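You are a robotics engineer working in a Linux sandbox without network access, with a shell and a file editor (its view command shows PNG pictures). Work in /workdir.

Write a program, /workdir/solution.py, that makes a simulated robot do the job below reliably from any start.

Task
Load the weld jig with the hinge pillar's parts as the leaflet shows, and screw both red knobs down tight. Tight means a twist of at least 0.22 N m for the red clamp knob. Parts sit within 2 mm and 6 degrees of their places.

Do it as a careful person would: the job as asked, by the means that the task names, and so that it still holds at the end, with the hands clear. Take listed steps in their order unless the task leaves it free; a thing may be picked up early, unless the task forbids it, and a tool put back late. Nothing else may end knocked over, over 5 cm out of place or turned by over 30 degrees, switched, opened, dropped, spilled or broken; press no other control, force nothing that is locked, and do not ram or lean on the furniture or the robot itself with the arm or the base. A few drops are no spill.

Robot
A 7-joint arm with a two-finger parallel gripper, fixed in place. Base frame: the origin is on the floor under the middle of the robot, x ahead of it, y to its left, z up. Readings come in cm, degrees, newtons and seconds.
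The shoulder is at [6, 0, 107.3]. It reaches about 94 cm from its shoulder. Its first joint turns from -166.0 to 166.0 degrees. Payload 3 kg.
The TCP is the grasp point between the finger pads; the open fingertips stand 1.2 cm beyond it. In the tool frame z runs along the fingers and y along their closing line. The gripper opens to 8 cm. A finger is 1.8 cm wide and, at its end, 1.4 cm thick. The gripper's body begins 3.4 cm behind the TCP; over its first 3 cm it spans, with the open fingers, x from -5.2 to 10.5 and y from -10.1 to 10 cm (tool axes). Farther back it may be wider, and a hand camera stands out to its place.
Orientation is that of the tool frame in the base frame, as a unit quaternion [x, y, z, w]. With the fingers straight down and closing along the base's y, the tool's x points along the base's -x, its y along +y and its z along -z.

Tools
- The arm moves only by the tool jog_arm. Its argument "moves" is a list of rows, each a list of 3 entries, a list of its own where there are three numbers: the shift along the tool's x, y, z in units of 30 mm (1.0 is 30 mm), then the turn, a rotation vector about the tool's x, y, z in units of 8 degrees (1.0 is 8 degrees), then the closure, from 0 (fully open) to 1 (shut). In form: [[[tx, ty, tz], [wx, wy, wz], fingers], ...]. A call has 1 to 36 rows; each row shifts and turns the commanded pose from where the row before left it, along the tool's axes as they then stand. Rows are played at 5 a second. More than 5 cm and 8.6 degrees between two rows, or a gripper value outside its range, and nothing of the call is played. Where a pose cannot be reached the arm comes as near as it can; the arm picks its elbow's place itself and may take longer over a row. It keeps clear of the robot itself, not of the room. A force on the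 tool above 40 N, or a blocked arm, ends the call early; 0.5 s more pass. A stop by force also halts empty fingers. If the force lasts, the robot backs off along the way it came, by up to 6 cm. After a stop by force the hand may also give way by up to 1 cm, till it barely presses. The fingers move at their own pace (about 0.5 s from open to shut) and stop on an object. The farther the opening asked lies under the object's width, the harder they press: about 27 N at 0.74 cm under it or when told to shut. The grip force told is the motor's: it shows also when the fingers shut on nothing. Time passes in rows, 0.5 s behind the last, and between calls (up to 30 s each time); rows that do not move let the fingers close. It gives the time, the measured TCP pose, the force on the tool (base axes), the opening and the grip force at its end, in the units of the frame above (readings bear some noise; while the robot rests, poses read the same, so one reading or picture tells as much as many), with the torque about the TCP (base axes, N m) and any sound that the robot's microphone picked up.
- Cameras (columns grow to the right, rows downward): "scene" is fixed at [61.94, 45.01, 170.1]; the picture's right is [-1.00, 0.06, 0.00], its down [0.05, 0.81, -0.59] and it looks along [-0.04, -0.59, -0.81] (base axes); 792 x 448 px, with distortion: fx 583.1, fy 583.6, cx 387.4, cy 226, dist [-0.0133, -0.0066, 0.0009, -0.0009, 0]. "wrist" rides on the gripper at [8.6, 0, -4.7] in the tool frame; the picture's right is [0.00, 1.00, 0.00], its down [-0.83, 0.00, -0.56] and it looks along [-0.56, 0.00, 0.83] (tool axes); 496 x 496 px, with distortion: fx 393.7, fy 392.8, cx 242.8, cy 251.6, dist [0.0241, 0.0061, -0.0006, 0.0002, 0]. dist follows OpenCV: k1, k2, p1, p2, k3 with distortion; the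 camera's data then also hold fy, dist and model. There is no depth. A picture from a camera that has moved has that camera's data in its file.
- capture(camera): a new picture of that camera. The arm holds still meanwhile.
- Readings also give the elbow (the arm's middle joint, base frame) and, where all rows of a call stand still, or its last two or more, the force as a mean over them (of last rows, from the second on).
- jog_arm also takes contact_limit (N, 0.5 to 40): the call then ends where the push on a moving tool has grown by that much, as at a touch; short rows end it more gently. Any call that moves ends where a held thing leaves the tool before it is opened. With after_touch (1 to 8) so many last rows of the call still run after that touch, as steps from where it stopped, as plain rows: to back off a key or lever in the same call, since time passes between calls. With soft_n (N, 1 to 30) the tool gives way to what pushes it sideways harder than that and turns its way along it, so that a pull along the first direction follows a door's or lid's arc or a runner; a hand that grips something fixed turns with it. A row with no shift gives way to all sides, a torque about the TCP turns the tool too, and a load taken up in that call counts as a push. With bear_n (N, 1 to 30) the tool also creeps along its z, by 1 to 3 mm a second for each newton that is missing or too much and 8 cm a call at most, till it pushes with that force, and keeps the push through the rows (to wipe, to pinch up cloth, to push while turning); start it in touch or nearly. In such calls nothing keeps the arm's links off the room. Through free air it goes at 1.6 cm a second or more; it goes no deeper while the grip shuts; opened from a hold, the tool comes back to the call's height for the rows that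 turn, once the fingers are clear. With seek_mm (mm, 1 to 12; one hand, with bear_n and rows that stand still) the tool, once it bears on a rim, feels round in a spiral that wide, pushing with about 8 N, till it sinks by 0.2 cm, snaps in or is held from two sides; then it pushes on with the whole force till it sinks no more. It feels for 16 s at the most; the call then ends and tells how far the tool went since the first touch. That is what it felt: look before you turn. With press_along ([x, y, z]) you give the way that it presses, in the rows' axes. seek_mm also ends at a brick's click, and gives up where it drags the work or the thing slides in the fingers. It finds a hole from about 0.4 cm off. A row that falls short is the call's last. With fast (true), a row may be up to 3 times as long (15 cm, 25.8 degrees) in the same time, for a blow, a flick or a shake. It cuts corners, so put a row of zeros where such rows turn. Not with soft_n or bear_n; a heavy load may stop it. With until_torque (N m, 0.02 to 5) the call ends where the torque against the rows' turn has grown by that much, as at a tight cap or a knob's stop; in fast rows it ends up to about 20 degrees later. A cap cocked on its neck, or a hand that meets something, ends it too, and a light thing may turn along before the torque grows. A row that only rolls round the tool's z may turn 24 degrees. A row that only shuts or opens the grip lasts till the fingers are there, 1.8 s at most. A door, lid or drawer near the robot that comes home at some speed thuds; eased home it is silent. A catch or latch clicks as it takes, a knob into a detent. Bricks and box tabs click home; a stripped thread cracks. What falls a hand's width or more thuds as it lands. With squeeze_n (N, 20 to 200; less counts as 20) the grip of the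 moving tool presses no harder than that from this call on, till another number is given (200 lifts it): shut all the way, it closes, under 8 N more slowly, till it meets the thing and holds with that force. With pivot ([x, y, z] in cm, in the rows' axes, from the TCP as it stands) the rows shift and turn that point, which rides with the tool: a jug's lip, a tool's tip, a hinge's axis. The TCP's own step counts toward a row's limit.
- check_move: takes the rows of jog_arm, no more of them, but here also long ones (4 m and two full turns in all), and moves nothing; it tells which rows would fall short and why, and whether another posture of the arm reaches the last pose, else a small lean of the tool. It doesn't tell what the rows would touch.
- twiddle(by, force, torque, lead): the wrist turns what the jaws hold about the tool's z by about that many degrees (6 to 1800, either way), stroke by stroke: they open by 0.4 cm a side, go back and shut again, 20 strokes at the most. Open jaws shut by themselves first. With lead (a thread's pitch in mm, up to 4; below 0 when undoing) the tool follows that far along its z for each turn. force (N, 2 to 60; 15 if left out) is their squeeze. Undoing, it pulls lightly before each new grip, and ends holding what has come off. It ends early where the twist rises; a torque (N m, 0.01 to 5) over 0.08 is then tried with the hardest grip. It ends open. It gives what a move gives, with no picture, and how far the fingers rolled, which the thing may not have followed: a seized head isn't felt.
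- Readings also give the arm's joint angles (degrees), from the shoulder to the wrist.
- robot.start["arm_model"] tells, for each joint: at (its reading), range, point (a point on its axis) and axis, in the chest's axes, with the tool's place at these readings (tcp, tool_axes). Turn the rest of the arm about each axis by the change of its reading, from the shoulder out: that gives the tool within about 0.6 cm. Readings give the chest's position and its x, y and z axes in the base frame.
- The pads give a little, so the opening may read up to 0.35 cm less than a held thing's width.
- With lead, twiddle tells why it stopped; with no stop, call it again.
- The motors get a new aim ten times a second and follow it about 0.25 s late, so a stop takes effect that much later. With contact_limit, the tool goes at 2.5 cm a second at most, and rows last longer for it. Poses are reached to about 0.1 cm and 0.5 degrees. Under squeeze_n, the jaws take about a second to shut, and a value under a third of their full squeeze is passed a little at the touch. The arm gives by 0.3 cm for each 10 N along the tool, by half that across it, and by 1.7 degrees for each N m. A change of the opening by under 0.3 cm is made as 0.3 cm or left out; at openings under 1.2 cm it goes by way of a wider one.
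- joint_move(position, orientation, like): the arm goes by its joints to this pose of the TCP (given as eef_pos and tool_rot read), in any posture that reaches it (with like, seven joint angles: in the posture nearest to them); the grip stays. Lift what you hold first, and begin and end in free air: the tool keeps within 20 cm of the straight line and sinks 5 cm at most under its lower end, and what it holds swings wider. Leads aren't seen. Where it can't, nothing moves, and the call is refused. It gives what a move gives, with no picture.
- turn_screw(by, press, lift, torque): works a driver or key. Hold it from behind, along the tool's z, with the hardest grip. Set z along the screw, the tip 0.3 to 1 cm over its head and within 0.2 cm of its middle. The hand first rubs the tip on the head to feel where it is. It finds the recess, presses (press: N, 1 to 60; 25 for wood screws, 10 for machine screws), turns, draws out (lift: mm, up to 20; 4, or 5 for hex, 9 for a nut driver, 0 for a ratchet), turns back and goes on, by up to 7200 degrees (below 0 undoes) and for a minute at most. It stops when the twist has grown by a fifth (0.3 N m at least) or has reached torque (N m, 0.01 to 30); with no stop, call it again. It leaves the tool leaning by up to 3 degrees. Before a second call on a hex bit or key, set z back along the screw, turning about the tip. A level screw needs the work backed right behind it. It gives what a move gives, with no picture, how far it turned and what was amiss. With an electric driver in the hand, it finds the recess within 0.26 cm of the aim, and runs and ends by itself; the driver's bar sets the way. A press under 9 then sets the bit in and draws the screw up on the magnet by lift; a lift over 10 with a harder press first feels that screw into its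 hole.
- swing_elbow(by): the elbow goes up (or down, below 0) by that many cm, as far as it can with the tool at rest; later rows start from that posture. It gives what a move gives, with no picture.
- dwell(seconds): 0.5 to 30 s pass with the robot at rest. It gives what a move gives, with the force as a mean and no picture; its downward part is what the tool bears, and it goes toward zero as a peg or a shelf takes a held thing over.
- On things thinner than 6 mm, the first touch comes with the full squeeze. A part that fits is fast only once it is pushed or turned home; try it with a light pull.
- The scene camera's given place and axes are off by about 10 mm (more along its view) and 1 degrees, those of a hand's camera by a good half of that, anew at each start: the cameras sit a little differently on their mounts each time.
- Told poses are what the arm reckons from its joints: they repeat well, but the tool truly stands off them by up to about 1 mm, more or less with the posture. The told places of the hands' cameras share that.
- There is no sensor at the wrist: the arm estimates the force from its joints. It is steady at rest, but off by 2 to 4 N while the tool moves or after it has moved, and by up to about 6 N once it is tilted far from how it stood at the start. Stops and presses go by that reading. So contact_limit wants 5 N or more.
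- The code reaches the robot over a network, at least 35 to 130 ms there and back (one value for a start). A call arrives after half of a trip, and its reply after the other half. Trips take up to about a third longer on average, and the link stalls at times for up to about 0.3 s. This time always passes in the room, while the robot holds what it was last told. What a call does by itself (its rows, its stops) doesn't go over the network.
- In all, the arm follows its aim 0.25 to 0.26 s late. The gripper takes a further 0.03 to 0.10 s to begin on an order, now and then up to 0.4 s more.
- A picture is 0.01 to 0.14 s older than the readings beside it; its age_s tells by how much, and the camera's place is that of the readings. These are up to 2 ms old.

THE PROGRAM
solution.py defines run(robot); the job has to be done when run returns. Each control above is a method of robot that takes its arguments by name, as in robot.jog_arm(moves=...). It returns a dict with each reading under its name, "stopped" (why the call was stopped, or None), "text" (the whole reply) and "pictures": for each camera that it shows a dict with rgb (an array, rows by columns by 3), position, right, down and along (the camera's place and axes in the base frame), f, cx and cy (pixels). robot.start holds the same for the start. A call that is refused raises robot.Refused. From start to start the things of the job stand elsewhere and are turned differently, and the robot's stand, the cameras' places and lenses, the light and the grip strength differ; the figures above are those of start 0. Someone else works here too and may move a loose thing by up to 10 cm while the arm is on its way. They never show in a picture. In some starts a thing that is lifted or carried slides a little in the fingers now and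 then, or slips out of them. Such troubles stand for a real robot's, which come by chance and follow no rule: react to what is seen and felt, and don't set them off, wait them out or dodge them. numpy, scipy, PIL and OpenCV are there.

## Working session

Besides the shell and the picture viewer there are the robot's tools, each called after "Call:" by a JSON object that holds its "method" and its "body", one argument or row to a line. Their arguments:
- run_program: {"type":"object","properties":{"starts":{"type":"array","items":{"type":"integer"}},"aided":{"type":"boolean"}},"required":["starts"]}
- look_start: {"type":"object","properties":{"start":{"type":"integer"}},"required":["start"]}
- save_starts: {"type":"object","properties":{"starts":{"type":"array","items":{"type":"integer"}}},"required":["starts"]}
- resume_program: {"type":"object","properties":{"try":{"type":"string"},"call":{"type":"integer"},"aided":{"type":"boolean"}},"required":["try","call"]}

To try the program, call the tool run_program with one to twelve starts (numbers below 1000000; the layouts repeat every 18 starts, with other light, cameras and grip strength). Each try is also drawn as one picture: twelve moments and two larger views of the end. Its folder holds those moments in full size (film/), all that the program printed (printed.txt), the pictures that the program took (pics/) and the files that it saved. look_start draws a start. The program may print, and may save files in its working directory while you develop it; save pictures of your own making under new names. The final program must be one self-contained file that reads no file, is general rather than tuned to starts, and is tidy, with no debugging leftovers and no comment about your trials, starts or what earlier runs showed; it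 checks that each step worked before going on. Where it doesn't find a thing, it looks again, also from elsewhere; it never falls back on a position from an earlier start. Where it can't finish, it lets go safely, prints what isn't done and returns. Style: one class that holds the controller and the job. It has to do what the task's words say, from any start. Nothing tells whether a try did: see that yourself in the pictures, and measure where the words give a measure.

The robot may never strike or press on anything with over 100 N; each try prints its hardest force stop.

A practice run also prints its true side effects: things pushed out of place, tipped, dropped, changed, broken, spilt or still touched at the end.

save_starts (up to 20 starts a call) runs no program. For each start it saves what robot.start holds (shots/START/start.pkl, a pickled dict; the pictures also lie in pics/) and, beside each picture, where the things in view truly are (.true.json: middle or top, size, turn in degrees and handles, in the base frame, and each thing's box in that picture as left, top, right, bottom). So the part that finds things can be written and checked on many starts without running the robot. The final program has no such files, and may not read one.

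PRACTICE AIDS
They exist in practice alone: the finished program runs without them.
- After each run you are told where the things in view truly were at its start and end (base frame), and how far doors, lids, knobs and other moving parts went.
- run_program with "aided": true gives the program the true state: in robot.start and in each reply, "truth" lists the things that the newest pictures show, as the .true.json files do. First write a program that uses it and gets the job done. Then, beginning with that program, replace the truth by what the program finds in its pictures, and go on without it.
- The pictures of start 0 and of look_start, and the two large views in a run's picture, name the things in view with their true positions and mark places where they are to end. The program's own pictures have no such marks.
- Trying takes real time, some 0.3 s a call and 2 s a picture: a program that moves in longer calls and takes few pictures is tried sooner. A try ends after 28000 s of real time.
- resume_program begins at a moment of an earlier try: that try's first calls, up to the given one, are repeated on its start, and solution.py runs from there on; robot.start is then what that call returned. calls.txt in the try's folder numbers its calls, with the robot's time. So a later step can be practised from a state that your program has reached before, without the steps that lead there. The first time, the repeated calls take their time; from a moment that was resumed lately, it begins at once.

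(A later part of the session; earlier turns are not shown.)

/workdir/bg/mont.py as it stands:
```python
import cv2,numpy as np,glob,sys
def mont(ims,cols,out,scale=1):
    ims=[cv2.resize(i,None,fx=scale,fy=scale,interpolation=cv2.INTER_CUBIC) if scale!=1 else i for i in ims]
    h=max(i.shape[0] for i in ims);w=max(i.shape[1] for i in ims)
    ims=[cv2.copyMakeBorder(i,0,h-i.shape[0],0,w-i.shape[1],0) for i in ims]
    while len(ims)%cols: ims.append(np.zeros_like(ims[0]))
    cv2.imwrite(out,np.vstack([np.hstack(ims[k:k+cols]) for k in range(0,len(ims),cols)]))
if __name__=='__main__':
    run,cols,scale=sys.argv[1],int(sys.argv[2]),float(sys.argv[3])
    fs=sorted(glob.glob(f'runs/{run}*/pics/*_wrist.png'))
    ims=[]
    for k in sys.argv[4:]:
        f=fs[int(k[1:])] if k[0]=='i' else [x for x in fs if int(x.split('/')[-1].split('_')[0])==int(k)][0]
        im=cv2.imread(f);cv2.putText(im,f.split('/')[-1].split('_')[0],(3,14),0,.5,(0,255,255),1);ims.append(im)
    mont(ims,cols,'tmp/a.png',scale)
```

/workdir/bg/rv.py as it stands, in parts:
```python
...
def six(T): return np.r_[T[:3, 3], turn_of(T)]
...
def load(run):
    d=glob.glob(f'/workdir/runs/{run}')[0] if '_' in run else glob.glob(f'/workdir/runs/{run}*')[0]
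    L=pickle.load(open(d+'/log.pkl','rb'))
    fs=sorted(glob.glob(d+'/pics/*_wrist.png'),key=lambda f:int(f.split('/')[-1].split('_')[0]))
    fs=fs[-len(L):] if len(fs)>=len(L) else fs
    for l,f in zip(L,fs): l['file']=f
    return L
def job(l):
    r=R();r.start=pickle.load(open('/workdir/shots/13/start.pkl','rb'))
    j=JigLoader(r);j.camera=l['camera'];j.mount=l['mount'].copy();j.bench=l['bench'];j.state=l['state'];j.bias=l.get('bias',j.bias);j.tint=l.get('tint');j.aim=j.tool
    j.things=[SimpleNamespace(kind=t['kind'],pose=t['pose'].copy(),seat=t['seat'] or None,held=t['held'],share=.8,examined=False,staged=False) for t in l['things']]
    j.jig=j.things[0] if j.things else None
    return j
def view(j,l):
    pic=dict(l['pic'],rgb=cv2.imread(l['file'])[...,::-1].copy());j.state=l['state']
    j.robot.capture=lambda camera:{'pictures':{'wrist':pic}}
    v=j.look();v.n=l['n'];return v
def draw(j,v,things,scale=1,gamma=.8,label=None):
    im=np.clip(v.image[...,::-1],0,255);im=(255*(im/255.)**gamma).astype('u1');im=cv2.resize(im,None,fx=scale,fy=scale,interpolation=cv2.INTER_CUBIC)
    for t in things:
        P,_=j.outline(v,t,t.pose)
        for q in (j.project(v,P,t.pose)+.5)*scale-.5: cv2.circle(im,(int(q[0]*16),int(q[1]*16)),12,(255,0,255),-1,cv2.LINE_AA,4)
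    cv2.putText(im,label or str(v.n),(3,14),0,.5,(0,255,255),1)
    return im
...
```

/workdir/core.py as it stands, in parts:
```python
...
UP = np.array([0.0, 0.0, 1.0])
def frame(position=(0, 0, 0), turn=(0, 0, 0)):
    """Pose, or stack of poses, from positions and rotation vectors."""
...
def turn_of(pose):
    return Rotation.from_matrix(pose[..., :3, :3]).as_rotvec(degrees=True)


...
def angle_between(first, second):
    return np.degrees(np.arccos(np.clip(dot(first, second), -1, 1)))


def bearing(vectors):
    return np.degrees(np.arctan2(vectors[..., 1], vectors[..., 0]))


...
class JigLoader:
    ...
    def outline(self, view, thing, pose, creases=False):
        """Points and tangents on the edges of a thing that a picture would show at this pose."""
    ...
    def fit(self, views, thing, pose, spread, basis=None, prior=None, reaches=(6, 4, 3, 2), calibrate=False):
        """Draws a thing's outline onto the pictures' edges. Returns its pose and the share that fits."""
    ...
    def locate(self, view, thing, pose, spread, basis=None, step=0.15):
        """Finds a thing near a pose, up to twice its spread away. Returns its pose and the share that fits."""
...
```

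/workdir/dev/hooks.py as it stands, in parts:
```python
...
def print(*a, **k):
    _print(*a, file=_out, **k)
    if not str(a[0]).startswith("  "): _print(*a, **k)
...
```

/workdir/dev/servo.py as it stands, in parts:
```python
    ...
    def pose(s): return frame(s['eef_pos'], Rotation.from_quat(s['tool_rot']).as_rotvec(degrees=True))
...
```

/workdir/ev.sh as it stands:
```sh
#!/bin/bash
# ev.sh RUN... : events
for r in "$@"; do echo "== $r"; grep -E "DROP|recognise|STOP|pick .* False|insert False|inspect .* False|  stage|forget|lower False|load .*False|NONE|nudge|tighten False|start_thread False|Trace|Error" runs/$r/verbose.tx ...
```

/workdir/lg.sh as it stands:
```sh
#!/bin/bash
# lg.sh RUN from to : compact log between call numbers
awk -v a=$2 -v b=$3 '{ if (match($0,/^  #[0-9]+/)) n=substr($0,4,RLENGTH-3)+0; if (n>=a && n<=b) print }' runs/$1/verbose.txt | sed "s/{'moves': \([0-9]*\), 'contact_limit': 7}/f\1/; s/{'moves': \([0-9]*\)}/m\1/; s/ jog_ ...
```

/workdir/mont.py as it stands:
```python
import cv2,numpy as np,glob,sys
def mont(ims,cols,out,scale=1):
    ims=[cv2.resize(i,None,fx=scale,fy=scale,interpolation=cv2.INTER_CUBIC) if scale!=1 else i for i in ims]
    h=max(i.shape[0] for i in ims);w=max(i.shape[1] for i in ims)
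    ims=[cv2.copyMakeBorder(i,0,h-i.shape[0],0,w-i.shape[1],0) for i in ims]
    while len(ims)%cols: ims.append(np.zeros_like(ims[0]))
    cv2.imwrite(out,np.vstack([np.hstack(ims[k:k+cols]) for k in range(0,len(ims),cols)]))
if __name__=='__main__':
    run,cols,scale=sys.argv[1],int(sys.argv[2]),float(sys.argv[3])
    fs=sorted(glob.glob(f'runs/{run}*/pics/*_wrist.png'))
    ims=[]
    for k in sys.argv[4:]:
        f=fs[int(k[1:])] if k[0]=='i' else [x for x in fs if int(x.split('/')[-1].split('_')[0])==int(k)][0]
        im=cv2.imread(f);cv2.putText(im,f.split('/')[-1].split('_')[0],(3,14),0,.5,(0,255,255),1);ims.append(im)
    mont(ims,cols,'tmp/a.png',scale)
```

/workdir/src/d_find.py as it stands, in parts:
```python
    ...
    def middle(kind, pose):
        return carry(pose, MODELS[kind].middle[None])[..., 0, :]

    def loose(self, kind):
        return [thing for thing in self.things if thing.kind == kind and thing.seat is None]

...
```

Call:
{"method": "run_program", "body": {
  "starts": [125,132,133,134,135,136],
  "aided": true
}}

```text
start 125: the program ran to its end; ended at 666 s after 137 calls; force stops 0; side effects: none; picture: runs/028_start125/film.png
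truly, at the start (base frame, cm): long pillar channel middle [15.9, 60.8, 75.5], turned 49.0 degrees; black hinge plate middle [68.3, -1.1, 75.1], turned 6.0 degrees; brown bulkhead middle [-4.0, 68.9, 75.3], turned -165.0 degrees; crush tube middle [50.9, 2.3, 76.1], turned -57.0 degrees; yellow clamp bridge middle [40.7, 52.6, 75.3], turned -134.0 degrees; black hinge plate middle [78.8, 38.9, 75.1], turned 95.0 degrees; brown bulkhead middle [10.1, 77.7, 75.3], turned 20.0 degrees; crush tube middle [37.4, 23.2, 76.1], turned -63.0 degrees; yellow clamp bridge middle [56.3, 37.4, 75.3], turned 68.0 degrees; round weld nut middle [16.8, 46.4, 74.6], turned 36.0 degrees; round weld nut middle [27.7, 33.0, 74.6], turned -136.0 degrees; round weld nut middle [38.0, 14.6, 74.6], turned -96.0 degrees; round weld nut middle [32.3, 29.3, 74.6], turned -149.0 degrees; short closing plate middle [55.3, 18.5, 75.3], turned -123.0 degrees; black saddle bracket middle [77.1, 17.8, 74.8], turned 47.0 degrees; red clamp knob middle [76.0, 28.1, 75.2], turned -169.0 degrees
truly, at the end (base frame, cm): long pillar channel middle [37.1, 39.9, 77.7], turned 135.0 degrees; black hinge plate middle [68.3, -1.1, 75.1], turned 6.0 degrees; brown bulkhead middle [-4.0, 68.9, 75.3], turned -165.0 degrees; crush tube middle [50.9, 2.3, 76.1], turned -57.0 degrees; yellow clamp bridge middle [40.7, 52.6, 75.3], turned -134.0 degrees; brown bulkhead middle [10.1, 77.7, 75.3], turned 20.0 degrees; crush tube middle [37.4, 23.2, 76.1], turned -63.0 degrees; yellow clamp bridge middle [56.3, 37.4, 75.3], turned 68.0 degrees; round weld nut middle [16.8, 46.4, 74.6], turned 36.0 degrees; round weld nut middle [27.7, 33.0, 74.6], turned -136.0 degrees; round weld nut middle [38.0, 14.6, 74.6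], turned -96.0 degrees; round weld nut middle [32.3, 29.3, 74.6], turned -149.0 degrees; short closing plate middle [55.3, 18.5, 75.3], turned -123.0 degrees; black saddle bracket middle [77.1, 17.8, 74.8], turned 47.0 degrees; red clamp knob middle [57.0, 0.7, 75.2], turned 10.0 degrees
load hinge plate False #136 [366.9s]
Not done: not fitted: hinge plate, nut, bulkhead, tube, closing plate, saddle, bridge, knob.
end 137 calls 55 pics 423 s cpu

start 132: the program ran to its end; ended at 977 s after 408 calls; force stops 0; side effects: none; picture: runs/028_start132/film.png
truly, at the start (base frame, cm): long pillar channel middle [54.9, 47.5, 75.5], turned 6.0 degrees; black hinge plate middle [43.1, -35.2, 75.1], turned -83.0 degrees; brown bulkhead middle [40.2, 35.3, 75.3], turned -83.0 degrees; crush tube middle [44.1, 16.4, 76.1], turned 66.0 degrees; yellow clamp bridge middle [68.2, 18.5, 75.3], turned -158.0 degrees; black hinge plate middle [68.8, -1.4, 75.1], turned -168.0 degrees; brown bulkhead middle [53.7, 59.7, 75.3], turned -97.0 degrees; crush tube middle [66.3, 5.8, 76.1], turned -130.0 degrees; yellow clamp bridge middle [66.8, 10.1, 75.3], turned -87.0 degrees; round weld nut middle [56.9, 66.5, 74.6], turned -179.0 degrees; round weld nut middle [43.4, 3.4, 74.6], turned -123.0 degrees; round weld nut middle [38.2, 22.5, 74.6], turned -109.0 degrees; round weld nut middle [43.9, 26.8, 74.6], turned 156.0 degrees; short closing plate middle [45.6, -11.4, 75.3], turned -58.0 degrees; black saddle bracket middle [53.1, -36.7, 74.8], turned -23.0 degrees; red clamp knob middle [66.8, -28.7, 75.2], turned -123.0 degrees
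truly, at the end (base frame, cm): long pillar channel middle [54.5, 16.9, 77.7], turned 90.0 degrees; black hinge plate middle [54.5, 6.1, 77.5], turned -90.0 degrees; crush tube middle [54.5, 22.8, 78.4], turned 96.0 degrees; yellow clamp bridge middle [54.5, 11.2, 80.6], turned 90.0 degrees; black hinge plate middle [54.5, 27.8, 77.5], turned 90.0 degrees; yellow clamp bridge middle [54.5, 22.8, 80.6], turned -90.0 degrees; round weld nut middle [52.9, 27.6, 77.3], turned 106.0 degrees; round weld nut middle [52.9, 6.4, 77.3], turned -109.0 degrees; round weld nut middle [56.1, 27.5, 77.3], turned 155.0 degrees; short closing plate middle [54.5, 16.9, 80.4], turned 90.0 degrees; black saddle bracket middle [54.5, 16.9, 80.1], turned 90.0 degrees; red clamp knob middle [54.5, 22.8, 83.1], turned -89.0 degrees; red clamp knob middle [54.5, 11.2, 83.1], turned 149.0 degrees; leaflet middle [84.3, 24.4, 87.3], turned -92.0 degrees
The jig is loaded and both knobs are tight.
end 408 calls 100 pics 79 s cpu

start 133: the program ran to its end; ended at 1036 s after 455 calls; force stops 0; side effects: none; picture: runs/028_start133/film.png
truly, at the start (base frame, cm): long pillar channel middle [14.4, 66.3, 75.5], turned -142.0 degrees; black hinge plate middle [76.5, 20.3, 75.1], turned -171.0 degrees; brown bulkhead middle [-8.5, 67.7, 75.3], turned 46.0 degrees; crush tube middle [62.7, 24.1, 76.1], turned 154.0 degrees; yellow clamp bridge middle [41.9, 65.7, 75.3], turned 45.0 degrees; black hinge plate middle [65.9, 18.5, 75.1], turned -132.0 degrees; brown bulkhead middle [-0.3, 84.2, 75.3], turned -101.0 degrees; crush tube middle [38.4, 23.2, 76.1], turned 135.0 degrees; yellow clamp bridge middle [68.8, 36.5, 75.3], turned -113.0 degrees; round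 weld nut middle [27.9, 84.5, 74.6], turned -24.0 degrees; round weld nut middle [20.3, 40.8, 74.6], turned 164.0 degrees; round weld nut middle [48.5, 17.6, 74.6], turned -175.0 degrees; round weld nut middle [16.9, 44.0, 74.6], turned -9.0 degrees; short closing plate middle [54.7, 28.5, 75.3], turned 44.0 degrees; black saddle bracket middle [66.6, 3.0, 74.8], turned 100.0 degrees; red clamp knob middle [51.1, 53.8, 75.2], turned 67.0 degrees
truly, at the end (base frame, cm): long pillar channel middle [37.2, 47.0, 77.7], turned -45.0 degrees; black hinge plate middle [29.4, 54.7, 77.5], turned 135.0 degrees; crush tube middle [33.0, 51.2, 78.4], turned -131.0 degrees; yellow clamp bridge middle [33.0, 51.1, 80.6], turned -45.0 degrees; black hinge plate middle [44.8, 39.4, 77.5], turned -45.0 degrees; yellow clamp bridge middle [41.2, 42.9, 80.6], turned -45.0 degrees; round weld nut middle [28.5, 53.4, 77.3], turned 104.0 degrees; round weld nut middle [30.8, 55.7, 77.3], turned -23.0 degrees; short closing plate middle [37.1, 47.1, 80.4], turned 135.0 degrees; black saddle bracket middle [37.1, 47.0, 80.1], turned 135.0 degrees; red clamp knob middle [41.2, 42.9, 83.1], turned 16.0 degrees; red clamp knob middle [33.0, 51.1, 83.1], turned -81.0 degrees; leaflet middle [60.0, 70.9, 87.3], turned -48.0 degrees
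The jig is loaded and both knobs are tight.
end 455 calls 109 pics 72 s cpu

start 134: the program ran to its end; ended at 1070 s after 442 calls; force stops 0; side effects: none; picture: runs/028_start134/film.png
truly, at the start (base frame, cm): long pillar channel middle [8.8, 69.3, 75.5], turned 47.0 degrees; black hinge plate middle [57.8, 9.5, 75.1], turned -90.0 degrees; brown bulkhead middle [7.1, 85.1, 75.3], turned -115.0 degrees; crush tube middle [25.7, 31.8, 76.1], turned 137.0 degrees; yellow clamp bridge middle [39.5, 55.3, 75.3], turned -85.0 degrees; black hinge plate middle [44.4, 10.0, 75.1], turned -38.0 degrees; brown bulkhead middle [2.0, 78.5, 75.3], turned -172.0 degrees; crush tube middle [42.2, 32.9, 76.1], turned 24.0 degrees; yellow clamp bridge middle [61.8, 22.3, 75.3], turned 128.0 degrees; round weld nut middle [27.6, 67.9, 74.6], turned -126.0 degrees; round weld nut middle [14.7, 46.0, 74.6], turned 77.0 degrees; round weld nut middle [26.8, 26.9, 74.6], turned 109.0 degrees; round weld nut middle [34.8, 66.9, 74.6], turned -157.0 degrees; short closing plate middle [47.7, 25.1, 75.3], turned 45.0 degrees; black saddle bracket middle [49.1, 48.6, 74.8], turned 22.0 degrees; red clamp knob middle [65.1, 32.3, 75.2], turned 36.0 degrees
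truly, at the end (base frame, cm): long pillar channel middle [30.1, 47.0, 77.7], turned 135.0 degrees; black hinge plate middle [22.4, 54.7, 77.5], turned 136.0 degrees; yellow clamp bridge middle [34.1, 42.9, 80.6], turned -45.0 degrees; black hinge plate middle [37.7, 39.3, 77.5], turned -45.0 degrees; crush tube middle [26.0, 51.1, 78.4], turned 91.0 degrees; yellow clamp bridge middle [26.0, 51.1, 80.6], turned 135.0 degrees; round weld nut middle [21.4, 53.4, 77.3], turned 46.0 degrees; round weld nut middle [23.6, 55.6, 77.3], turned 5.0 degrees; short closing plate middle [30.0, 47.0, 80.4], turned 135.0 degrees; black saddle bracket middle [30.0, 47.0, 80.1], turned 135.0 degrees; red clamp knob middle [25.9, 51.1, 83.1], turned 54.0 degrees; red clamp knob middle [34.1, 42.9, 83.1], turned -157.0 degrees; leaflet middle [53.9, 70.2, 87.3], turned -54.0 degrees
The jig is loaded and both knobs are tight.
end 442 calls 111 pics 87 s cpu

start 135: the program ran to its end; ended at 983 s after 420 calls; force stops 0; side effects: none; picture: runs/028_start135/film.png
truly, at the start (base frame, cm): long pillar channel middle [24.2, 71.2, 75.5], turned 54.0 degrees; black hinge plate middle [60.7, 8.3, 75.1], turned -153.0 degrees; brown bulkhead middle [10.7, 83.0, 75.3], turned 42.0 degrees; crush tube middle [26.8, 33.5, 76.1], turned 76.0 degrees; yellow clamp bridge middle [37.5, 65.9, 75.3], turned -6.0 degrees; black hinge plate middle [67.4, 20.5, 75.1], turned -41.0 degrees; brown bulkhead middle [7.5, 58.4, 75.3], turned 61.0 degrees; crush tube middle [41.5, 58.9, 76.1], turned -50.0 degrees; yellow clamp bridge middle [65.5, 36.4, 75.3], turned -177.0 degrees; round weld nut middle [16.0, 50.2, 74.6], turned 68.0 degrees; round weld nut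 middle [24.9, 42.5, 74.6], turned -40.0 degrees; round weld nut middle [56.2, 49.7, 74.6], turned -169.0 degrees; round weld nut middle [19.2, 39.9, 74.6], turned -32.0 degrees; short closing plate middle [50.0, 16.9, 75.3], turned -118.0 degrees; black saddle bracket middle [76.1, 8.1, 74.8], turned 53.0 degrees; red clamp knob middle [79.9, 32.1, 75.2], turned 133.0 degrees
truly, at the end (base frame, cm): long pillar channel middle [40.7, 43.5, 77.7], turned 135.0 degrees; black hinge plate middle [33.0, 51.2, 77.5], turned 135.0 degrees; crush tube middle [36.5, 47.5, 78.4], turned 127.0 degrees; yellow clamp bridge middle [36.6, 47.7, 80.6], turned -45.0 degrees; black hinge plate middle [48.3, 35.9, 77.5], turned -45.0 degrees; yellow clamp bridge middle [44.7, 39.4, 80.6], turned 135.0 degrees; round weld nut middle [34.3, 52.1, 77.3], turned 53.0 degrees; round weld nut middle [32.0, 49.9, 77.3], turned -71.0 degrees; round weld nut middle [47.0, 34.9, 77.3], turned -154.0 degrees; short closing plate middle [40.7, 43.5, 80.4], turned -45.0 degrees; black saddle bracket middle [40.7, 43.5, 80.1], turned 135.0 degrees; red clamp knob middle [36.6, 47.6, 83.1], turned 135.0 degrees; red clamp knob middle [44.8, 39.4, 83.1], turned -5.0 degrees; leaflet middle [69.4, 57.8, 87.3], turned -48.0 degrees
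The jig is loaded and both knobs are tight.
end 420 calls 101 pics 58 s cpu

start 136: the program ran to its end; ended at 1177 s after 493 calls; force stops 0; side effects: none; picture: runs/028_start136/film.png
truly, at the start (base frame, cm): long pillar channel middle [72.9, -13.9, 75.5], turned 124.0 degrees; black hinge plate middle [5.1, -61.8, 75.1], turned -145.0 degrees; brown bulkhead middle [88.7, 0.6, 75.3], turned 52.0 degrees; crush tube middle [49.8, -57.6, 76.1], turned -61.0 degrees; yellow clamp bridge middle [63.3, -42.1, 75.3], turned -12.0 degrees; black hinge plate middle [11.8, -69.9, 75.1], turned 45.0 degrees; brown bulkhead middle [93.5, -12.6, 75.3], turned 45.0 degrees; crush tube middle [39.8, -28.2, 76.1], turned 108.0 degrees; yellow clamp bridge middle [53.4, -49.4, 75.3], turned -31.0 degrees; round weld nut middle [59.2, -36.9, 74.6], turned 134.0 degrees; round weld nut middle [34.8, -23.4, 74.6], turned 143.0 degrees; round weld nut middle [27.9, -43.1, 74.6], turned -90.0 degrees; round weld nut middle [67.1, -34.3, 74.6], turned 104.0 degrees; short closing plate middle [23.2, -56.6, 75.3], turned 22.0 degrees; black saddle bracket middle [38.0, -62.5, 74.8], turned -154.0 degrees; red clamp knob middle [46.7, -73.1, 75.2], turned -16.0 degrees
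truly, at the end (base frame, cm): long pillar channel middle [50.5, -33.6, 77.7], turned -135.0 degrees; black hinge plate middle [42.8, -41.3, 77.5], turned -135.0 degrees; crush tube middle [54.6, -29.5, 78.4], turned 14.0 degrees; yellow clamp bridge middle [46.5, -37.7, 80.6], turned 45.0 degrees; black hinge plate middle [58.3, -25.9, 77.5], turned 45.0 degrees; yellow clamp bridge middle [54.6, -29.5, 80.6], turned 45.0 degrees; round weld nut middle [59.2, -27.2, 77.3], turned 149.0 degrees; round weld nut middle [56.9, -25.0, 77.3], turned 44.0 degrees; short closing plate middle [50.5, -33.6, 80.4], turned 45.0 degrees; black saddle bracket middle [50.5, -33.6, 80.1], turned -135.0 degrees; red clamp knob middle [46.5, -37.7, 83.1], turned -49.0 degrees; red clamp knob middle [54.7, -29.5, 83.1], turned -32.0 degrees; leaflet middle [74.2, -57.0, 87.3], turned -134.0 degrees
The jig is loaded and both knobs are tight.
end 493 calls 124 pics 130 s cpu
```

```bash
cd /workdir; ./ev.sh 028_start125 028_start132 028_start133 028_start134 028_start135 028_start136; ./lg.sh 028_start125 68 82 200
```

```text
== 028_start125
 rec hinge plate #50 0.31 J [30.1 28.8 1.1] tilt 0 side 151 te [0.14 0. 0.05] yaw 0.0 tilt 0
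 plan hinge plate r 82.3 NONE
 plan hinge plate r 82.3 NONE
 nudge hinge plate NONE
 forget hinge plate #72 at [78.7 38.7 73.9]
 stage hinge plate #72
 rec hinge plate #79 0.32 J [30.1 28.7 1.1] tilt 0 side -127 te [0.16 0.04 0.05] yaw -0.1 tilt 0
 plan hinge plate r 82.3 NONE
 plan hinge plate r 82.3 NONE
 nudge hinge plate NONE
 forget hinge plate #81 at [78.7 38.6 73.9]
 stage hinge plate #81
 rec hinge plate #88 0.32 J [30.1 28.8 1.1] tilt 0 side -91 te [0.14 0. 0.05] yaw 0.0 tilt 0
 plan hinge plate r 82.3 NONE
 plan hinge plate r 82.3 NONE
 nudge hinge plate NONE
 forget hinge plate #90 at [78.7 38.6 73.9]
 stage hinge plate #90
 rec hinge plate #97 0.30 J [30.2 28.7 1.1] tilt 0 side -115 te [0.14 0.05 0.05] yaw -0.1 tilt 0
 plan hinge plate r 82.3 NONE
 plan hinge plate r 82.3 NONE
 nudge hinge plate NONE
 forget hinge plate #99 at [78.7 38.6 73.9]
 stage hinge plate #99
 rec hinge plate #106 0.33 J [30.1 28.8 1.1] tilt 0 side -84 te [0.12 0.01 0.05] yaw -0.0 tilt 0
 plan hinge plate r 82.3 NONE
 plan hinge plate r 82.3 NONE
 nudge hinge plate NONE
 forget hinge plate #108 at [78.7 38.6 73.9]
 stage hinge plate #108
 rec hinge plate #115 0.32 J [30.1 28.7 1.1] tilt 0 side -110 te [0.16 0.02 0.05] yaw -0.2 tilt 0
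 plan hinge plate r 82.3 NONE
 plan hinge plate r 82.3 NONE
 nudge hinge plate NONE
 forget hinge plate #117 at [78.7 38.6 73.9]
 stage hinge plate #117
 rec hinge plate #125 0.32 J [30.1 28.7 1.1] tilt 0 side -90 te [0.15 0.05 0.05] yaw -0.1 tilt 0
 plan hinge plate r 82.3 NONE
 plan hinge plate r 82.3 NONE
 nudge hinge plate NONE
 forget hinge plate #127 at [78.7 38.6 73.9]
 stage hinge plate #127
 rec hinge plate #134 0.31 J [30.1 28.7 1.1] tilt 0 side -85 te [0.16 0.04 0.05] yaw -0.1 tilt 0
 plan hinge plate r 82.3 NONE
 plan hinge plate r 82.3 NONE
 nudge hinge plate NONE
 forget hinge plate #136 at [78.7 38.6 73.9]
 stage hinge plate #136
load hinge plate False #136
== 028_start132
 forget hinge plate #56 at [ 43.1 -35.1 74.1]
 pick hinge plate False #56
 rec hinge plate #64 0.36 J [ 52.3 -11.3 1.1] tilt 0 side -105 te [-0.11 0.12 -0.1 ] yaw 0.2 tilt 0
== 028_start133
 plan nut r 87.3 NONE
 stage nut #180
 forget bulkhead #204 at [-8.5 67.6 74. ]
 pick bulkhead False #204
 rec bulkhead #211 0.36 J [-46.9 -17.6 1.3] tilt 0 side 62 te [-0.1 0.06 0.02] yaw -0.2 tilt 0
 plan bulkhead r 84.7 NONE
 stage bulkhead #251
== 028_start134
 plan bulkhead r 85.1 NONE
 forget bulkhead #217 at [ 6. 68.7 74.3]
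 stage bulkhead #217
 rec bulkhead #224 0.48 J [-32.4 -1.5 1.3] tilt 0 side 11 te [-0.05 0.1 0.01] yaw -0.4 tilt 0
 forget bulkhead #227 at [ 6.1 68.9 74. ]
 pick bulkhead False #227
 rec bulkhead #235 0.42 J [-41.1 -2.8 1.3] tilt 0 side 75 te [-0.05 0.11 0.01] yaw 0.1 tilt 0
 rec bulkhead #241 0.57 J [-41.1 -2.8 1.3] tilt 0 side -173 te [-0.06 0.08 0.01] yaw 0.2 tilt 0
== 028_start135
 plan knob r 80.7 NONE
 stage knob #388
== 028_start136
 forget hinge plate #61 at [ 11.6 -70.1 74. ]
 pick hinge plate False #61
 rec hinge plate #68 0.33 J [53.1 -1.8 1.1] tilt 0 side 39 te [-0.01 0.02 0.02] yaw 0.2 tilt 0
 forget hinge plate #92 at [ 5.5 -61.7 74. ]
 pick hinge plate False #92
 rec hinge plate #99 0.35 J [ 52.2 -12.3 1.1] tilt 0 side -176 te [-0.01 0.06 0.02] yaw -0.0 tilt 0
 forget nut #129 at [ 34.9 -23.5 74. ]
 pick nut False #129
 rec nut #136 0.56 J [ 9.4 -16.1 0.6] tilt 0 side 150 te [-0.11 0.03 -0. ] yaw 80.0 tilt 0
 rec nut #142 0.57 J [ 9.4 -16.1 0.6] tilt 0 side 140 te [-0.14 0.02 -0. ] yaw -8.3 tilt 0
 plan bulkhead r 88.5 NONE
 forget bulkhead #264 at [ 75.1 -11.7 75.8]
 stage bulkhead #264
 rec bulkhead #271 0.40 J [-32.5 1.9 1.3] tilt 0 side -173 te [-0.14 0.1 0.02] yaw -0.0 tilt 0
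 plan knob r 83.8 NONE
 stage knob #431
 #68 m5 [37.15, 39.87, 82.25] F[0.6, 1.4, 0.3] gap 3.37 0.1 
 #69 m2 [37.15, 39.87, 86.2] F[1.8, 0.7, 0.0] gap 3.37 0.0 
 #70 look ['inspect', 'g']
 channel 0.87 moved [-0.01 -0.02 0.09 -0.03 -0.04 0.17] J [ 0.01 -0.02 2.29 0.01 -0.05 0.17] te [ 0.07 0.02 -0.01] yaw -0.1 tilt 0
 inspect channel True #70
 load channel True #70
 plan hinge plate r 82.3 NONE
 #71 m14 [12.34, 59.72, 103.45] F[1.0, 0.1, 1.0] gap 3.37 0.0 
 travel True #71 
 #72 look ['look_at', 'free_spot']
 plan hinge plate r 82.3 NONE
 nudge hinge plate NONE
 forget hinge plate #72 at [78.7 38.7 73.9]
 stage hinge plate #72
 #73 m1 [12.34, 59.71, 103.46] F[1.2, 0.1, 0.9] gap 8.01 0.0 
 #74 m24 [75.91, 34.42, 93.82] F[0.5, 1.1, 1.4] gap 8.01 0.1 
 travel True #74 
 #75 look ['look_at', 'examine']
 #76 m16 [64.86, 39.41, 96.15] F[0.6, 0.6, 1.2] gap 8.01 0.1 
 travel True #76 
 #77 look ['look_at', 'examine']
 #78 m16 [74.45, 31.95, 92.68] F[0.6, 2.2, 1.0] gap 8.01 0.1 
 travel True #78 
 #79 look ['look_at', 'examine']
 recognise hinge plate #79 0.32 J [30.1 28.7 1.1] tilt 0 side -127 te [0.16 0.04 0.05] yaw -0.1 tilt 0
 plan hinge plate r 82.3 NONE
 #80 m24 [11.95, 59.16, 103.47] F[1.0, 0.6, 0.5] gap 8.01 0.1 
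 travel True #80 
 #81 look ['look_at', 'free_spot']
 plan hinge plate r 82.3 NONE
 nudge hinge plate NONE
 forget hinge plate #81 at [78.7 38.6 73.9]
 stage hinge plate #81
 #82 m1 [11.97, 59.14, 103.48] F[1.0, 0.3, 0.6] gap 8.01 0.0 
```

```bash
cd /workdir; cat t_n.py; python3 - <<'EOF'
import json,glob
for s in (17,):
    for f in glob.glob(f'shots/{s}/pics/*scene.true.json'):
        t=json.load(open(f)); t=t if isinstance(t,list) else t.get('things',t)
        for x in t:
            if x['name'] in('leaflet',) or 'hinge' in x['name']: print(x)
from rv import *
for run in ('028_start125','028_start132','028_start133','028_start134','028_start135','028_start136','026_start130'):
    L=load(run); j=job(L[-1]); lf=j.loose('leaflet')[0]
    tr=[x for l in L for x in (l['truth'] or []) if x['name']=='leaflet']
    print(run, six(inv(j.jig.pose)@lf.pose).round(1), j.middle('leaflet',lf.pose).round(1), round(float(bearing(lf.pose[:3,0])),1), {k:tr[0][k] for k in ('centre','yaw','size') if k in tr[0]} if tr else None)
print(tr[0])
EOF
```

```text
from rv import *
import time,resource
for a in sys.argv[1:]:
    run,n=a.split(':');l=[l for l in load(run) if l['n']==int(n)][0];j=job(l);r=l['rec'];m=MODELS[r['kind']];pose=r['pose']
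    th=SimpleNamespace(kind=r['kind'],pose=pose,seat=None);j.things.append(th);t=time.time()
    p=j.plan_nudge(th)
    print(a,'NONE' if not p else (j.unfold(p[0]).round(1),carry(inv(pose)@p[0],np.array([[0,0,1.2]])).round(1),p[1].round(1),j.strain(p[0]),j.headroom(p[0],j.hand(0))),time.time()-t,resource.getrusage(0).ru_maxrss/1e3)
    c=j.middle(th.kind,pose);c[2]=j.bench+2
    for d in (19+1.8*m.radius,15+1.8*m.radius):
      print([ (len(j.viewpoints(c,d,s,h)),len(j.viewpoints(c,d+6,(45,55),h))) for s,h in (((0, 15, 30), (180, 150, 210, 340)), ((30, 40, 20), range(90, 151, 15)),((30, 40, 20), range(210, 301, 15)))])
{'name': 'black hinge plate', 'centre': [68.3, -1.1, 75.1], 'size': [5.7, 6.2, 2.2], 'yaw': 6.0, 'tilt': 0, 'foot_top_z': [74.0, 76.2], 'box': [501, 375, 533, 407]}
{'name': 'black hinge plate', 'centre': [78.8, 38.9, 75.1], 'size': [5.7, 6.2, 2.2], 'yaw': 95.0, 'tilt': 0, 'foot_top_z': [74.0, 76.2], 'box': [542, 226, 569, 251]}
028_start125 [ -3.1  21.8   1.2 -30.8   3.3 -12.2] [56.7 61.6 87.8] -57.6 None
028_start132 [ -8.2  20.6   1.5 -29.9   0.5  -2. ] [82.8 24.8 88.4] -92.2 None
028_start133 [ -1.2  23.9   0.4 -31.    0.9  -3.3] [59.  69.8 87.1] -48.4 None
028_start134 [ -1.   23.9   1.1 -31.1   2.4  -9.1] [52.5 69.1 87.8] -54.2 None
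028_start135 [ 11.   21.1   0.9 -30.5   0.8  -3. ] [69.  55.8 87.7] -48.1 None
028_start136 [  0.2  22.7   0.8 -31.7  -0.4   1.3] [ 72.2 -55.2  87.4] -133.7 None
026_start130 [  6.2  15.3   0.9 -31.2   1.3  -4.9] [77.5 10.1 87.6] -94.9 NoneTraceback (most recent call last):
  File "<stdin>", line 12, in <module>
IndexError: list index out of range
```

```bash
cd /workdir; python3 - <<'EOF'
from rv import *
L=load('028_start125'); ims=[]
ls=[l for l in L if l['tag'][1]=='examine']
for l in ls[:24:4]+ls[2:24:9]:
    j=job(l);v=view(j,l); im=draw(j,v,j.loose('leaflet'),0.8,label=f"{l['n']} {l['tag'][1]}")
    ims.append(im)
mont(ims[:9],3,'tmp/a.png')
EOF
```

```text
(no output)
```

View /workdir/tmp/a.png

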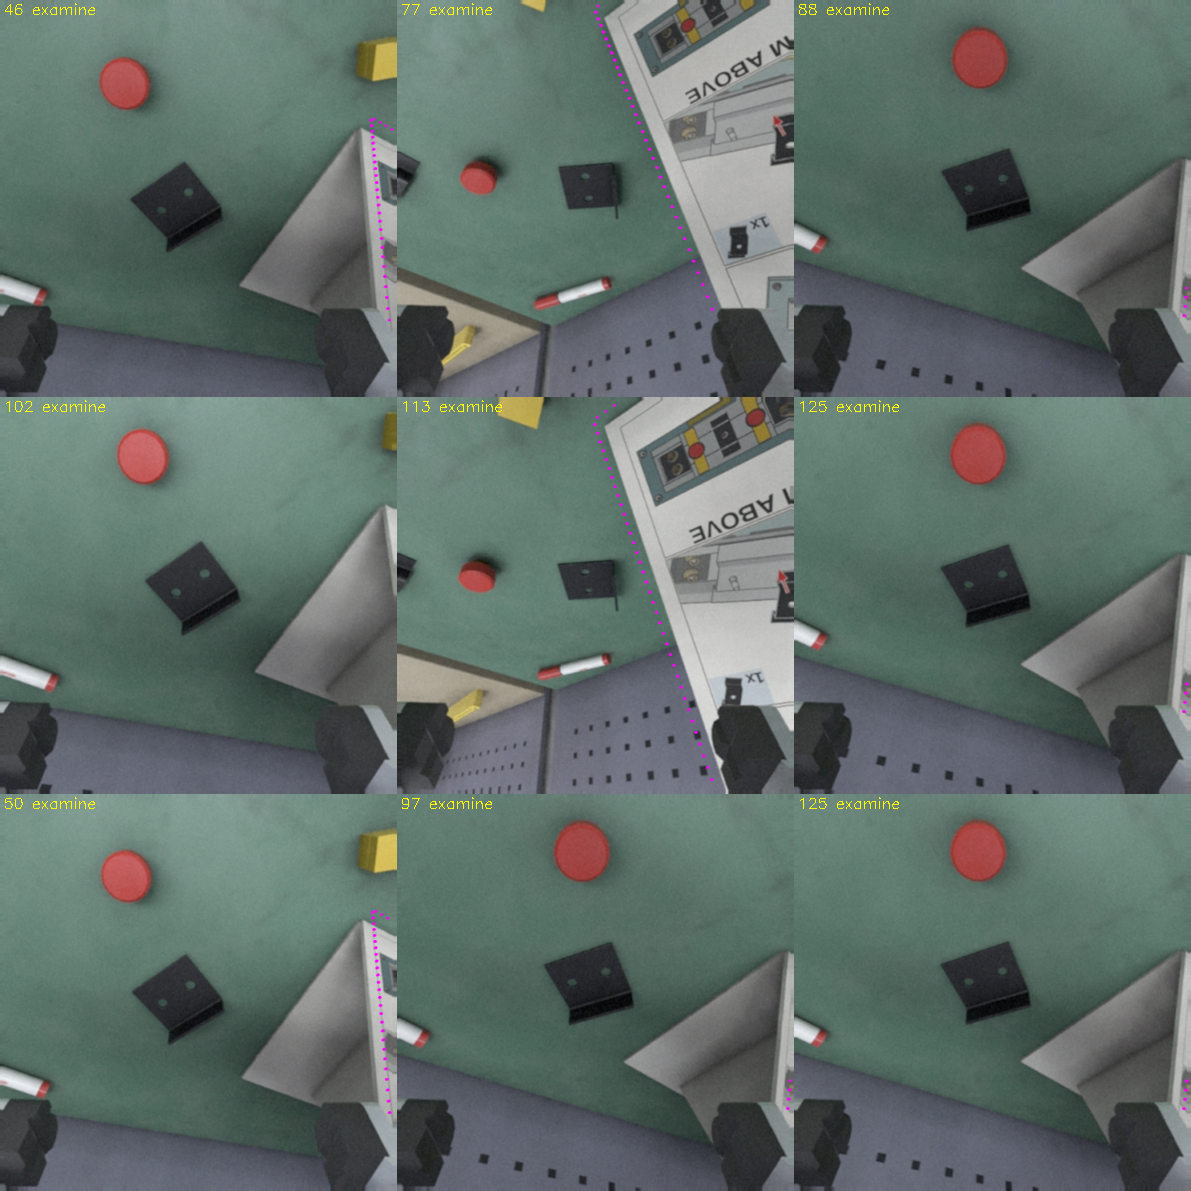

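```bash
cd /workdir; cat > t_lf.py <<'EOF'
from rv import *
import os
ims=[]
for run in sys.argv[1:]:
    L=load(run); j=job(L[-1]); lf=j.loose('leaflet')[0]; j.things=[j.jig,lf]
    ls=[l for l in L if l['tag'][1] in('find_leaflet','survey','find_jig')]
    views=[view(j,l) for l in ls]; v=[x for x,l in zip(views,ls) if l['tag'][1]=='find_leaflet'][-1]
    old=lf.pose.copy()
    foot=j.jig.pose@frame((0,22,0.5))
    p,s=j.locate(v,lf,foot@frame(turn=(-30,0,0)),(6,5,0.1,0.5,0,7),foot,step=0.5)
    q,s2=j.fit(views,lf,p,(2,2,1,2,0,3),frame(p[:3,3])@frame(turn=turn_of(j.jig.pose)),reaches=(9,6,4,3,2))
    f=lambda T:(np.r_[(inv(j.jig.pose)@T)[:3,3],angle_between(T[:3,2],UP),bearing((inv(j.jig.pose)@T)[:3,0])].round(1))
    print(run,'old',f(old),'new',f(p),round(s,2),'multi',f(q),round(s2,2),j.middle('leaflet',q).round(1))
    lf.pose=q; ims.append(draw(j,v,[lf],0.8,label=run))
mont(ims,4,'tmp/a.png')
EOF
python3 t_lf.py 028_start125 028_start132 028_start133 028_start134 028_start135 028_start136 026_start130 026_start127
```

```text
028_start125 old [ -3.1  21.8   1.2  31.  -12.5] new [ -3.1  22.3   1.   30.5 -11.7] 0.87 multi [ -3.1  22.1   1.1  31.1 -11.8] 0.83 [56.9 62.  87.7]
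028_start132 old [-8.2 20.6  1.5 29.9 -2. ] new [-7.7 20.   1.1 31.2 -1.6] 0.93 multi [-7.6 19.9  1.1 31.8 -1.5] 0.86 [82.4 24.3 87.8]
028_start133 old [-1.2 23.9  0.4 31.  -3.4] new [-1.3 23.5  1.  30.4 -3.6] 0.89 multi [-1.3 23.1  1.2 32.2 -3.6] 0.87 [58.5 69.5 87.7]
028_start134 old [-1.  23.9  1.1 31.2 -9.3] new [-1.  23.7  0.9 30.5 -9. ] 0.9 multi [-1.  23.4  1.  31.5 -9.1] 0.9 [52.2 68.8 87.6]
028_start135 old [11.  21.1  0.9 30.5 -3.1] new [ 9.6 20.7  1.  30.9 -3.5] 0.91 multi [ 9.6 20.5  1.1 32.5 -3.4] 0.84 [67.9 56.6 87.6]
028_start136 old [ 0.2 22.7  0.8 31.7  1.3] new [ 0.  23.7  1.  30.2  0.6] 0.81 multi [ 0.1 23.2  1.2 32.2  0.5] 0.85 [ 72.7 -55.7  87.7]
026_start130 old [ 6.2 15.3  0.9 31.2 -5. ] new [ 6.5 15.8  0.9 31.4 -4.6] 0.91 multi [ 6.5 15.7  1.  31.8 -4.6] 0.9 [78.1  9.9 87.6]
026_start127 old [-0.8 23.7  0.7 31.4 -4.5] new [-1.1 23.8  0.9 30.3 -4.4] 0.83 multi [-1.  23.4  1.1 32.  -4.3] 0.88 [66.  55.3 87.7]
```

View /workdir/tmp/a.png

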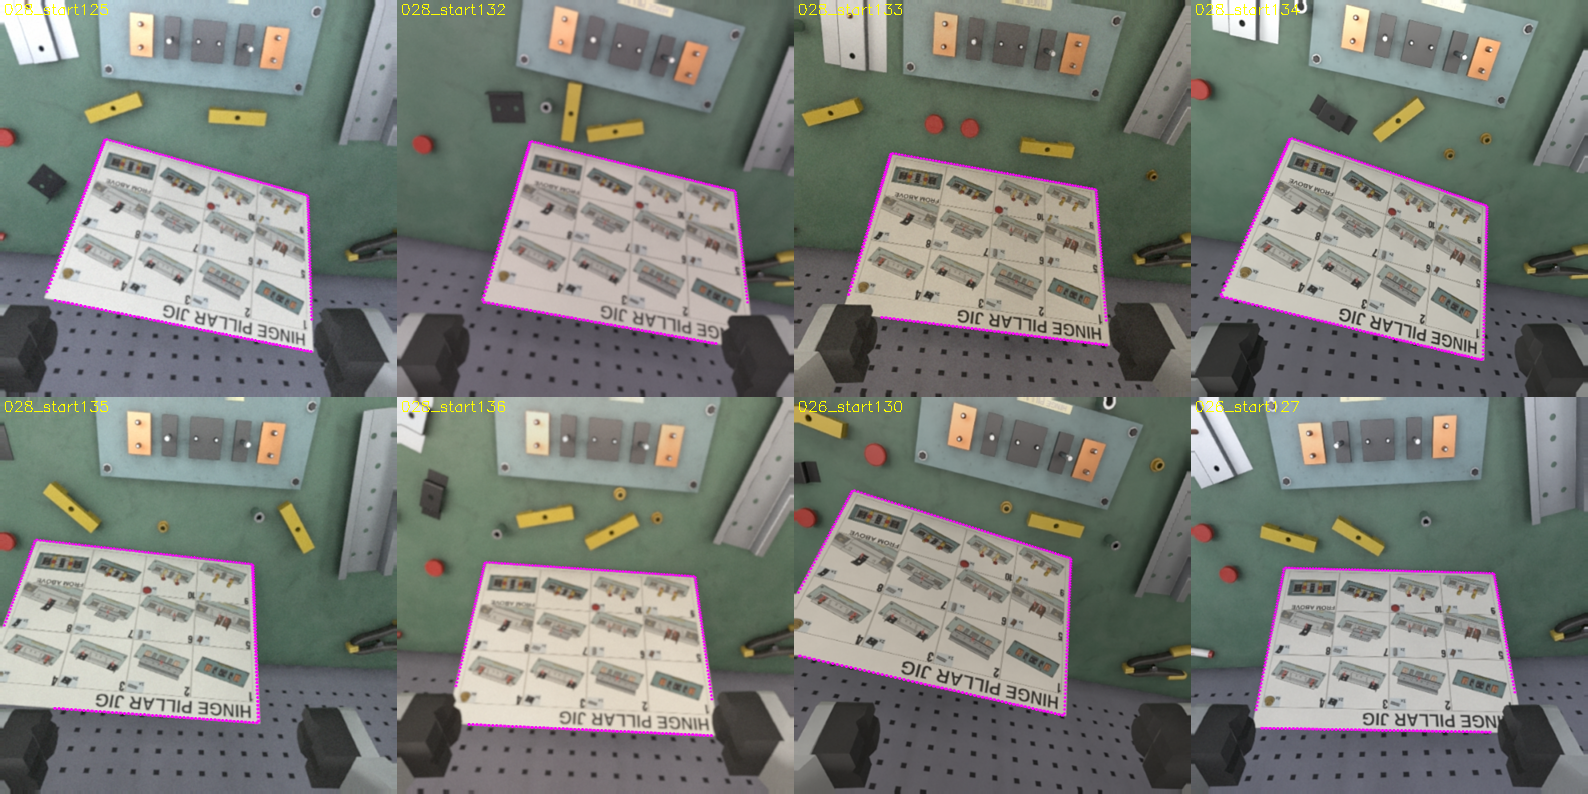

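```bash
cd /workdir; cat > t_lf2.py <<'EOF'
from rv import *
for run in sys.argv[1:]:
    L=load(run); j=job(L[-1]); lf=j.loose('leaflet')[0]; j.things=[j.jig,lf]
    v=view(j,[l for l in L if l['tag'][1]=='find_leaflet'][-1]); lf.pose=j.fit([v],lf,lf.pose,(2,2,1,2,0,3),reaches=(9,6,4,3,2))[0]
    out=[]
    for l in L:
        v=view(j,l); n=len(j.outline(v,lf,lf.pose)[0])
        if n>25: out.append(f"{l['n']}{l['tag'][0][:4]}:{j.fit([v],lf,lf.pose,(.2,.2,.2,.5,.5,.5),reaches=(6,4,2))[1]:.1f}")
    print(run,' '.join(out))
EOF
python3 t_lf2.py 026_start130; grep -E ' plan ' runs/026_start130/verbose.txt | cut -c1-150
```

```text
026_start130 2look:1.0 4look:0.9 6look:0.9 8look:1.0 10look:1.0 27look:1.0 29look:1.0 31look:1.0 33look:1.0 75insp:1.0 78pick:0.8 117insp:1.0 128meas:0.6 137insp:1.0 140pick:1.0 146meas:0.1 157insp:1.0 178insp:1.0 223pick:1.0 231meas:1.0 240insp:1.0 243pick:1.0 251meas:1.0 260insp:1.0 304pick:0.9 310meas:0.1 312meas:0.6 317meas:0.6 321insp:1.0 332meas:0.8 337meas:0.7 341insp:1.0 344pick:1.0 350meas:0.1 352meas:0.5 371insp:1.0 396meas:0.1 415insp:0.1
  plan channel r 74.4 cost 0.91 w 4.6 tcp [0.   0.   2.85] pick [144.  -0.  -0.] put [251.   0.  -0.] tilt 0->0 [0.1s]
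  plan hinge plate r 47.2 cost 1.74 w 0.3 tcp [2.95 2.   2.05] pick [162.  13.   8.] put [176.  -0.  15.] tilt 0->0 [0.5s]
  plan hinge plate r 57.6 cost 2.79 w 0.3 tcp [ 2.95 -2.    2.05] pick [229.   4. -14.] put [329.  -0.  15.] tilt 0->0 [0.5s]
  plan nut r 45.0 cost 1.82 w 1.6 tcp [0.   0.   1.62] pick [173.  -0.   0.] put [166.   0.  -0.] tilt 0->0 [0.3s]
  plan nut r 32.2 cost 2.21 w 1.6 tcp [0.   0.   1.62] pick [281.  -0.   0.] put [158.   0.  -0.] tilt 0->0 [0.2s]
  plan nut r 61.7 cost 1.67 w 1.6 tcp [-0.2   0.    1.62] pick [179.   0.  -0.] put [135.   0.  -0.] tilt 0->0 [0.2s]
  plan nut r 61.2 cost 1.88 w 1.6 tcp [-0.2   0.    1.62] pick [154.   0.  -0.] put [187.   0.  -0.] tilt 0->0 [0.2s]
  plan bulkhead r 80.5 cost 2.06 w 0.2 tcp [ 1.4 -2.   2.2] pick [185.  13.  -7.] put [339.  -0.  15.] tilt 0->0 [0.5s]
  plan bulkhead r 83.8 cost 2.29 w 0.2 tcp [1.4 2.  2.2] pick [168.  10. -11.] put [345.  -0.  15.] tilt 0->0 [0.6s]
  plan tube r 48.5 cost 0.78 w 1.8 tcp [0.  0.  3.6] pick [155.  -0.  -0.] put [215.   0.  -0.] tilt 0->0 [0.7s]
  plan tube r 71.2 cost 0.83 w 1.8 tcp [0.  0.  3.6] pick [172.  -0.  -0.] put [227.   0.  -0.] tilt 0->0 [0.5s]
  plan closing plate r 35.2 cost 1.54 w 4.16 tcp [1.  0.  1.6] pick [117.  -0.  -0.] put [252.   0.  -0.] tilt 0->0 [0.2s]
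  plan saddle r 65.4 cost 1.32 w 4.7 tcp [ 0.   -0.    1.65] pick [211.  -0.  -0.] put [251.   0.  -0.] tilt 0->0 [0.1s]
  plan bridge r 65.4 cost 0.96 w 2.2 tcp [-0.  -1.5  2.8] pick [246.   0.  -0.] put [156.   0.  -0.] tilt 0->0 [0.2s]
  plan bridge r 55.4 cost 1.03 w 2.2 tcp [-0.  -0.5  2.8] pick [101.   0.  -0.] put [167.   0.  -0.] tilt 0->0 [0.1s]
  plan knob r 56.1 cost 0.30 w 3.4 tcp [0.   0.   1.95] pick [172.  -0.  -0.] put [182.   0.  -0.] tilt 0->0 [0.2s]
  plan knob r 71.6 cost 0.87 w 3.4 tcp [0.   0.   1.95] pick [270.   0.  -0.] put [185.   0.  -0.] tilt 0->0 [0.2s]
  plan knob r 71.6 cost 0.89 w 3.4 tcp [ 0.  -0.   2.1] pick [270.   0.  -0.] put [185.   0.  -0.] tilt 0->0 [0.2s]
  plan knob r 71.6 cost 0.93 w 3.4 tcp [0.   0.   1.95] pick [270.   0.  -0.] put [185.   0.  -0.] tilt 0->0 [0.2s]
  plan knob r 71.6 cost 1.17 w 3.4 tcp [-0.4 -0.   1.8] pick [180.   0.  -0.] put [185.   0.  -0.] tilt 0->0 [0.2s]
```

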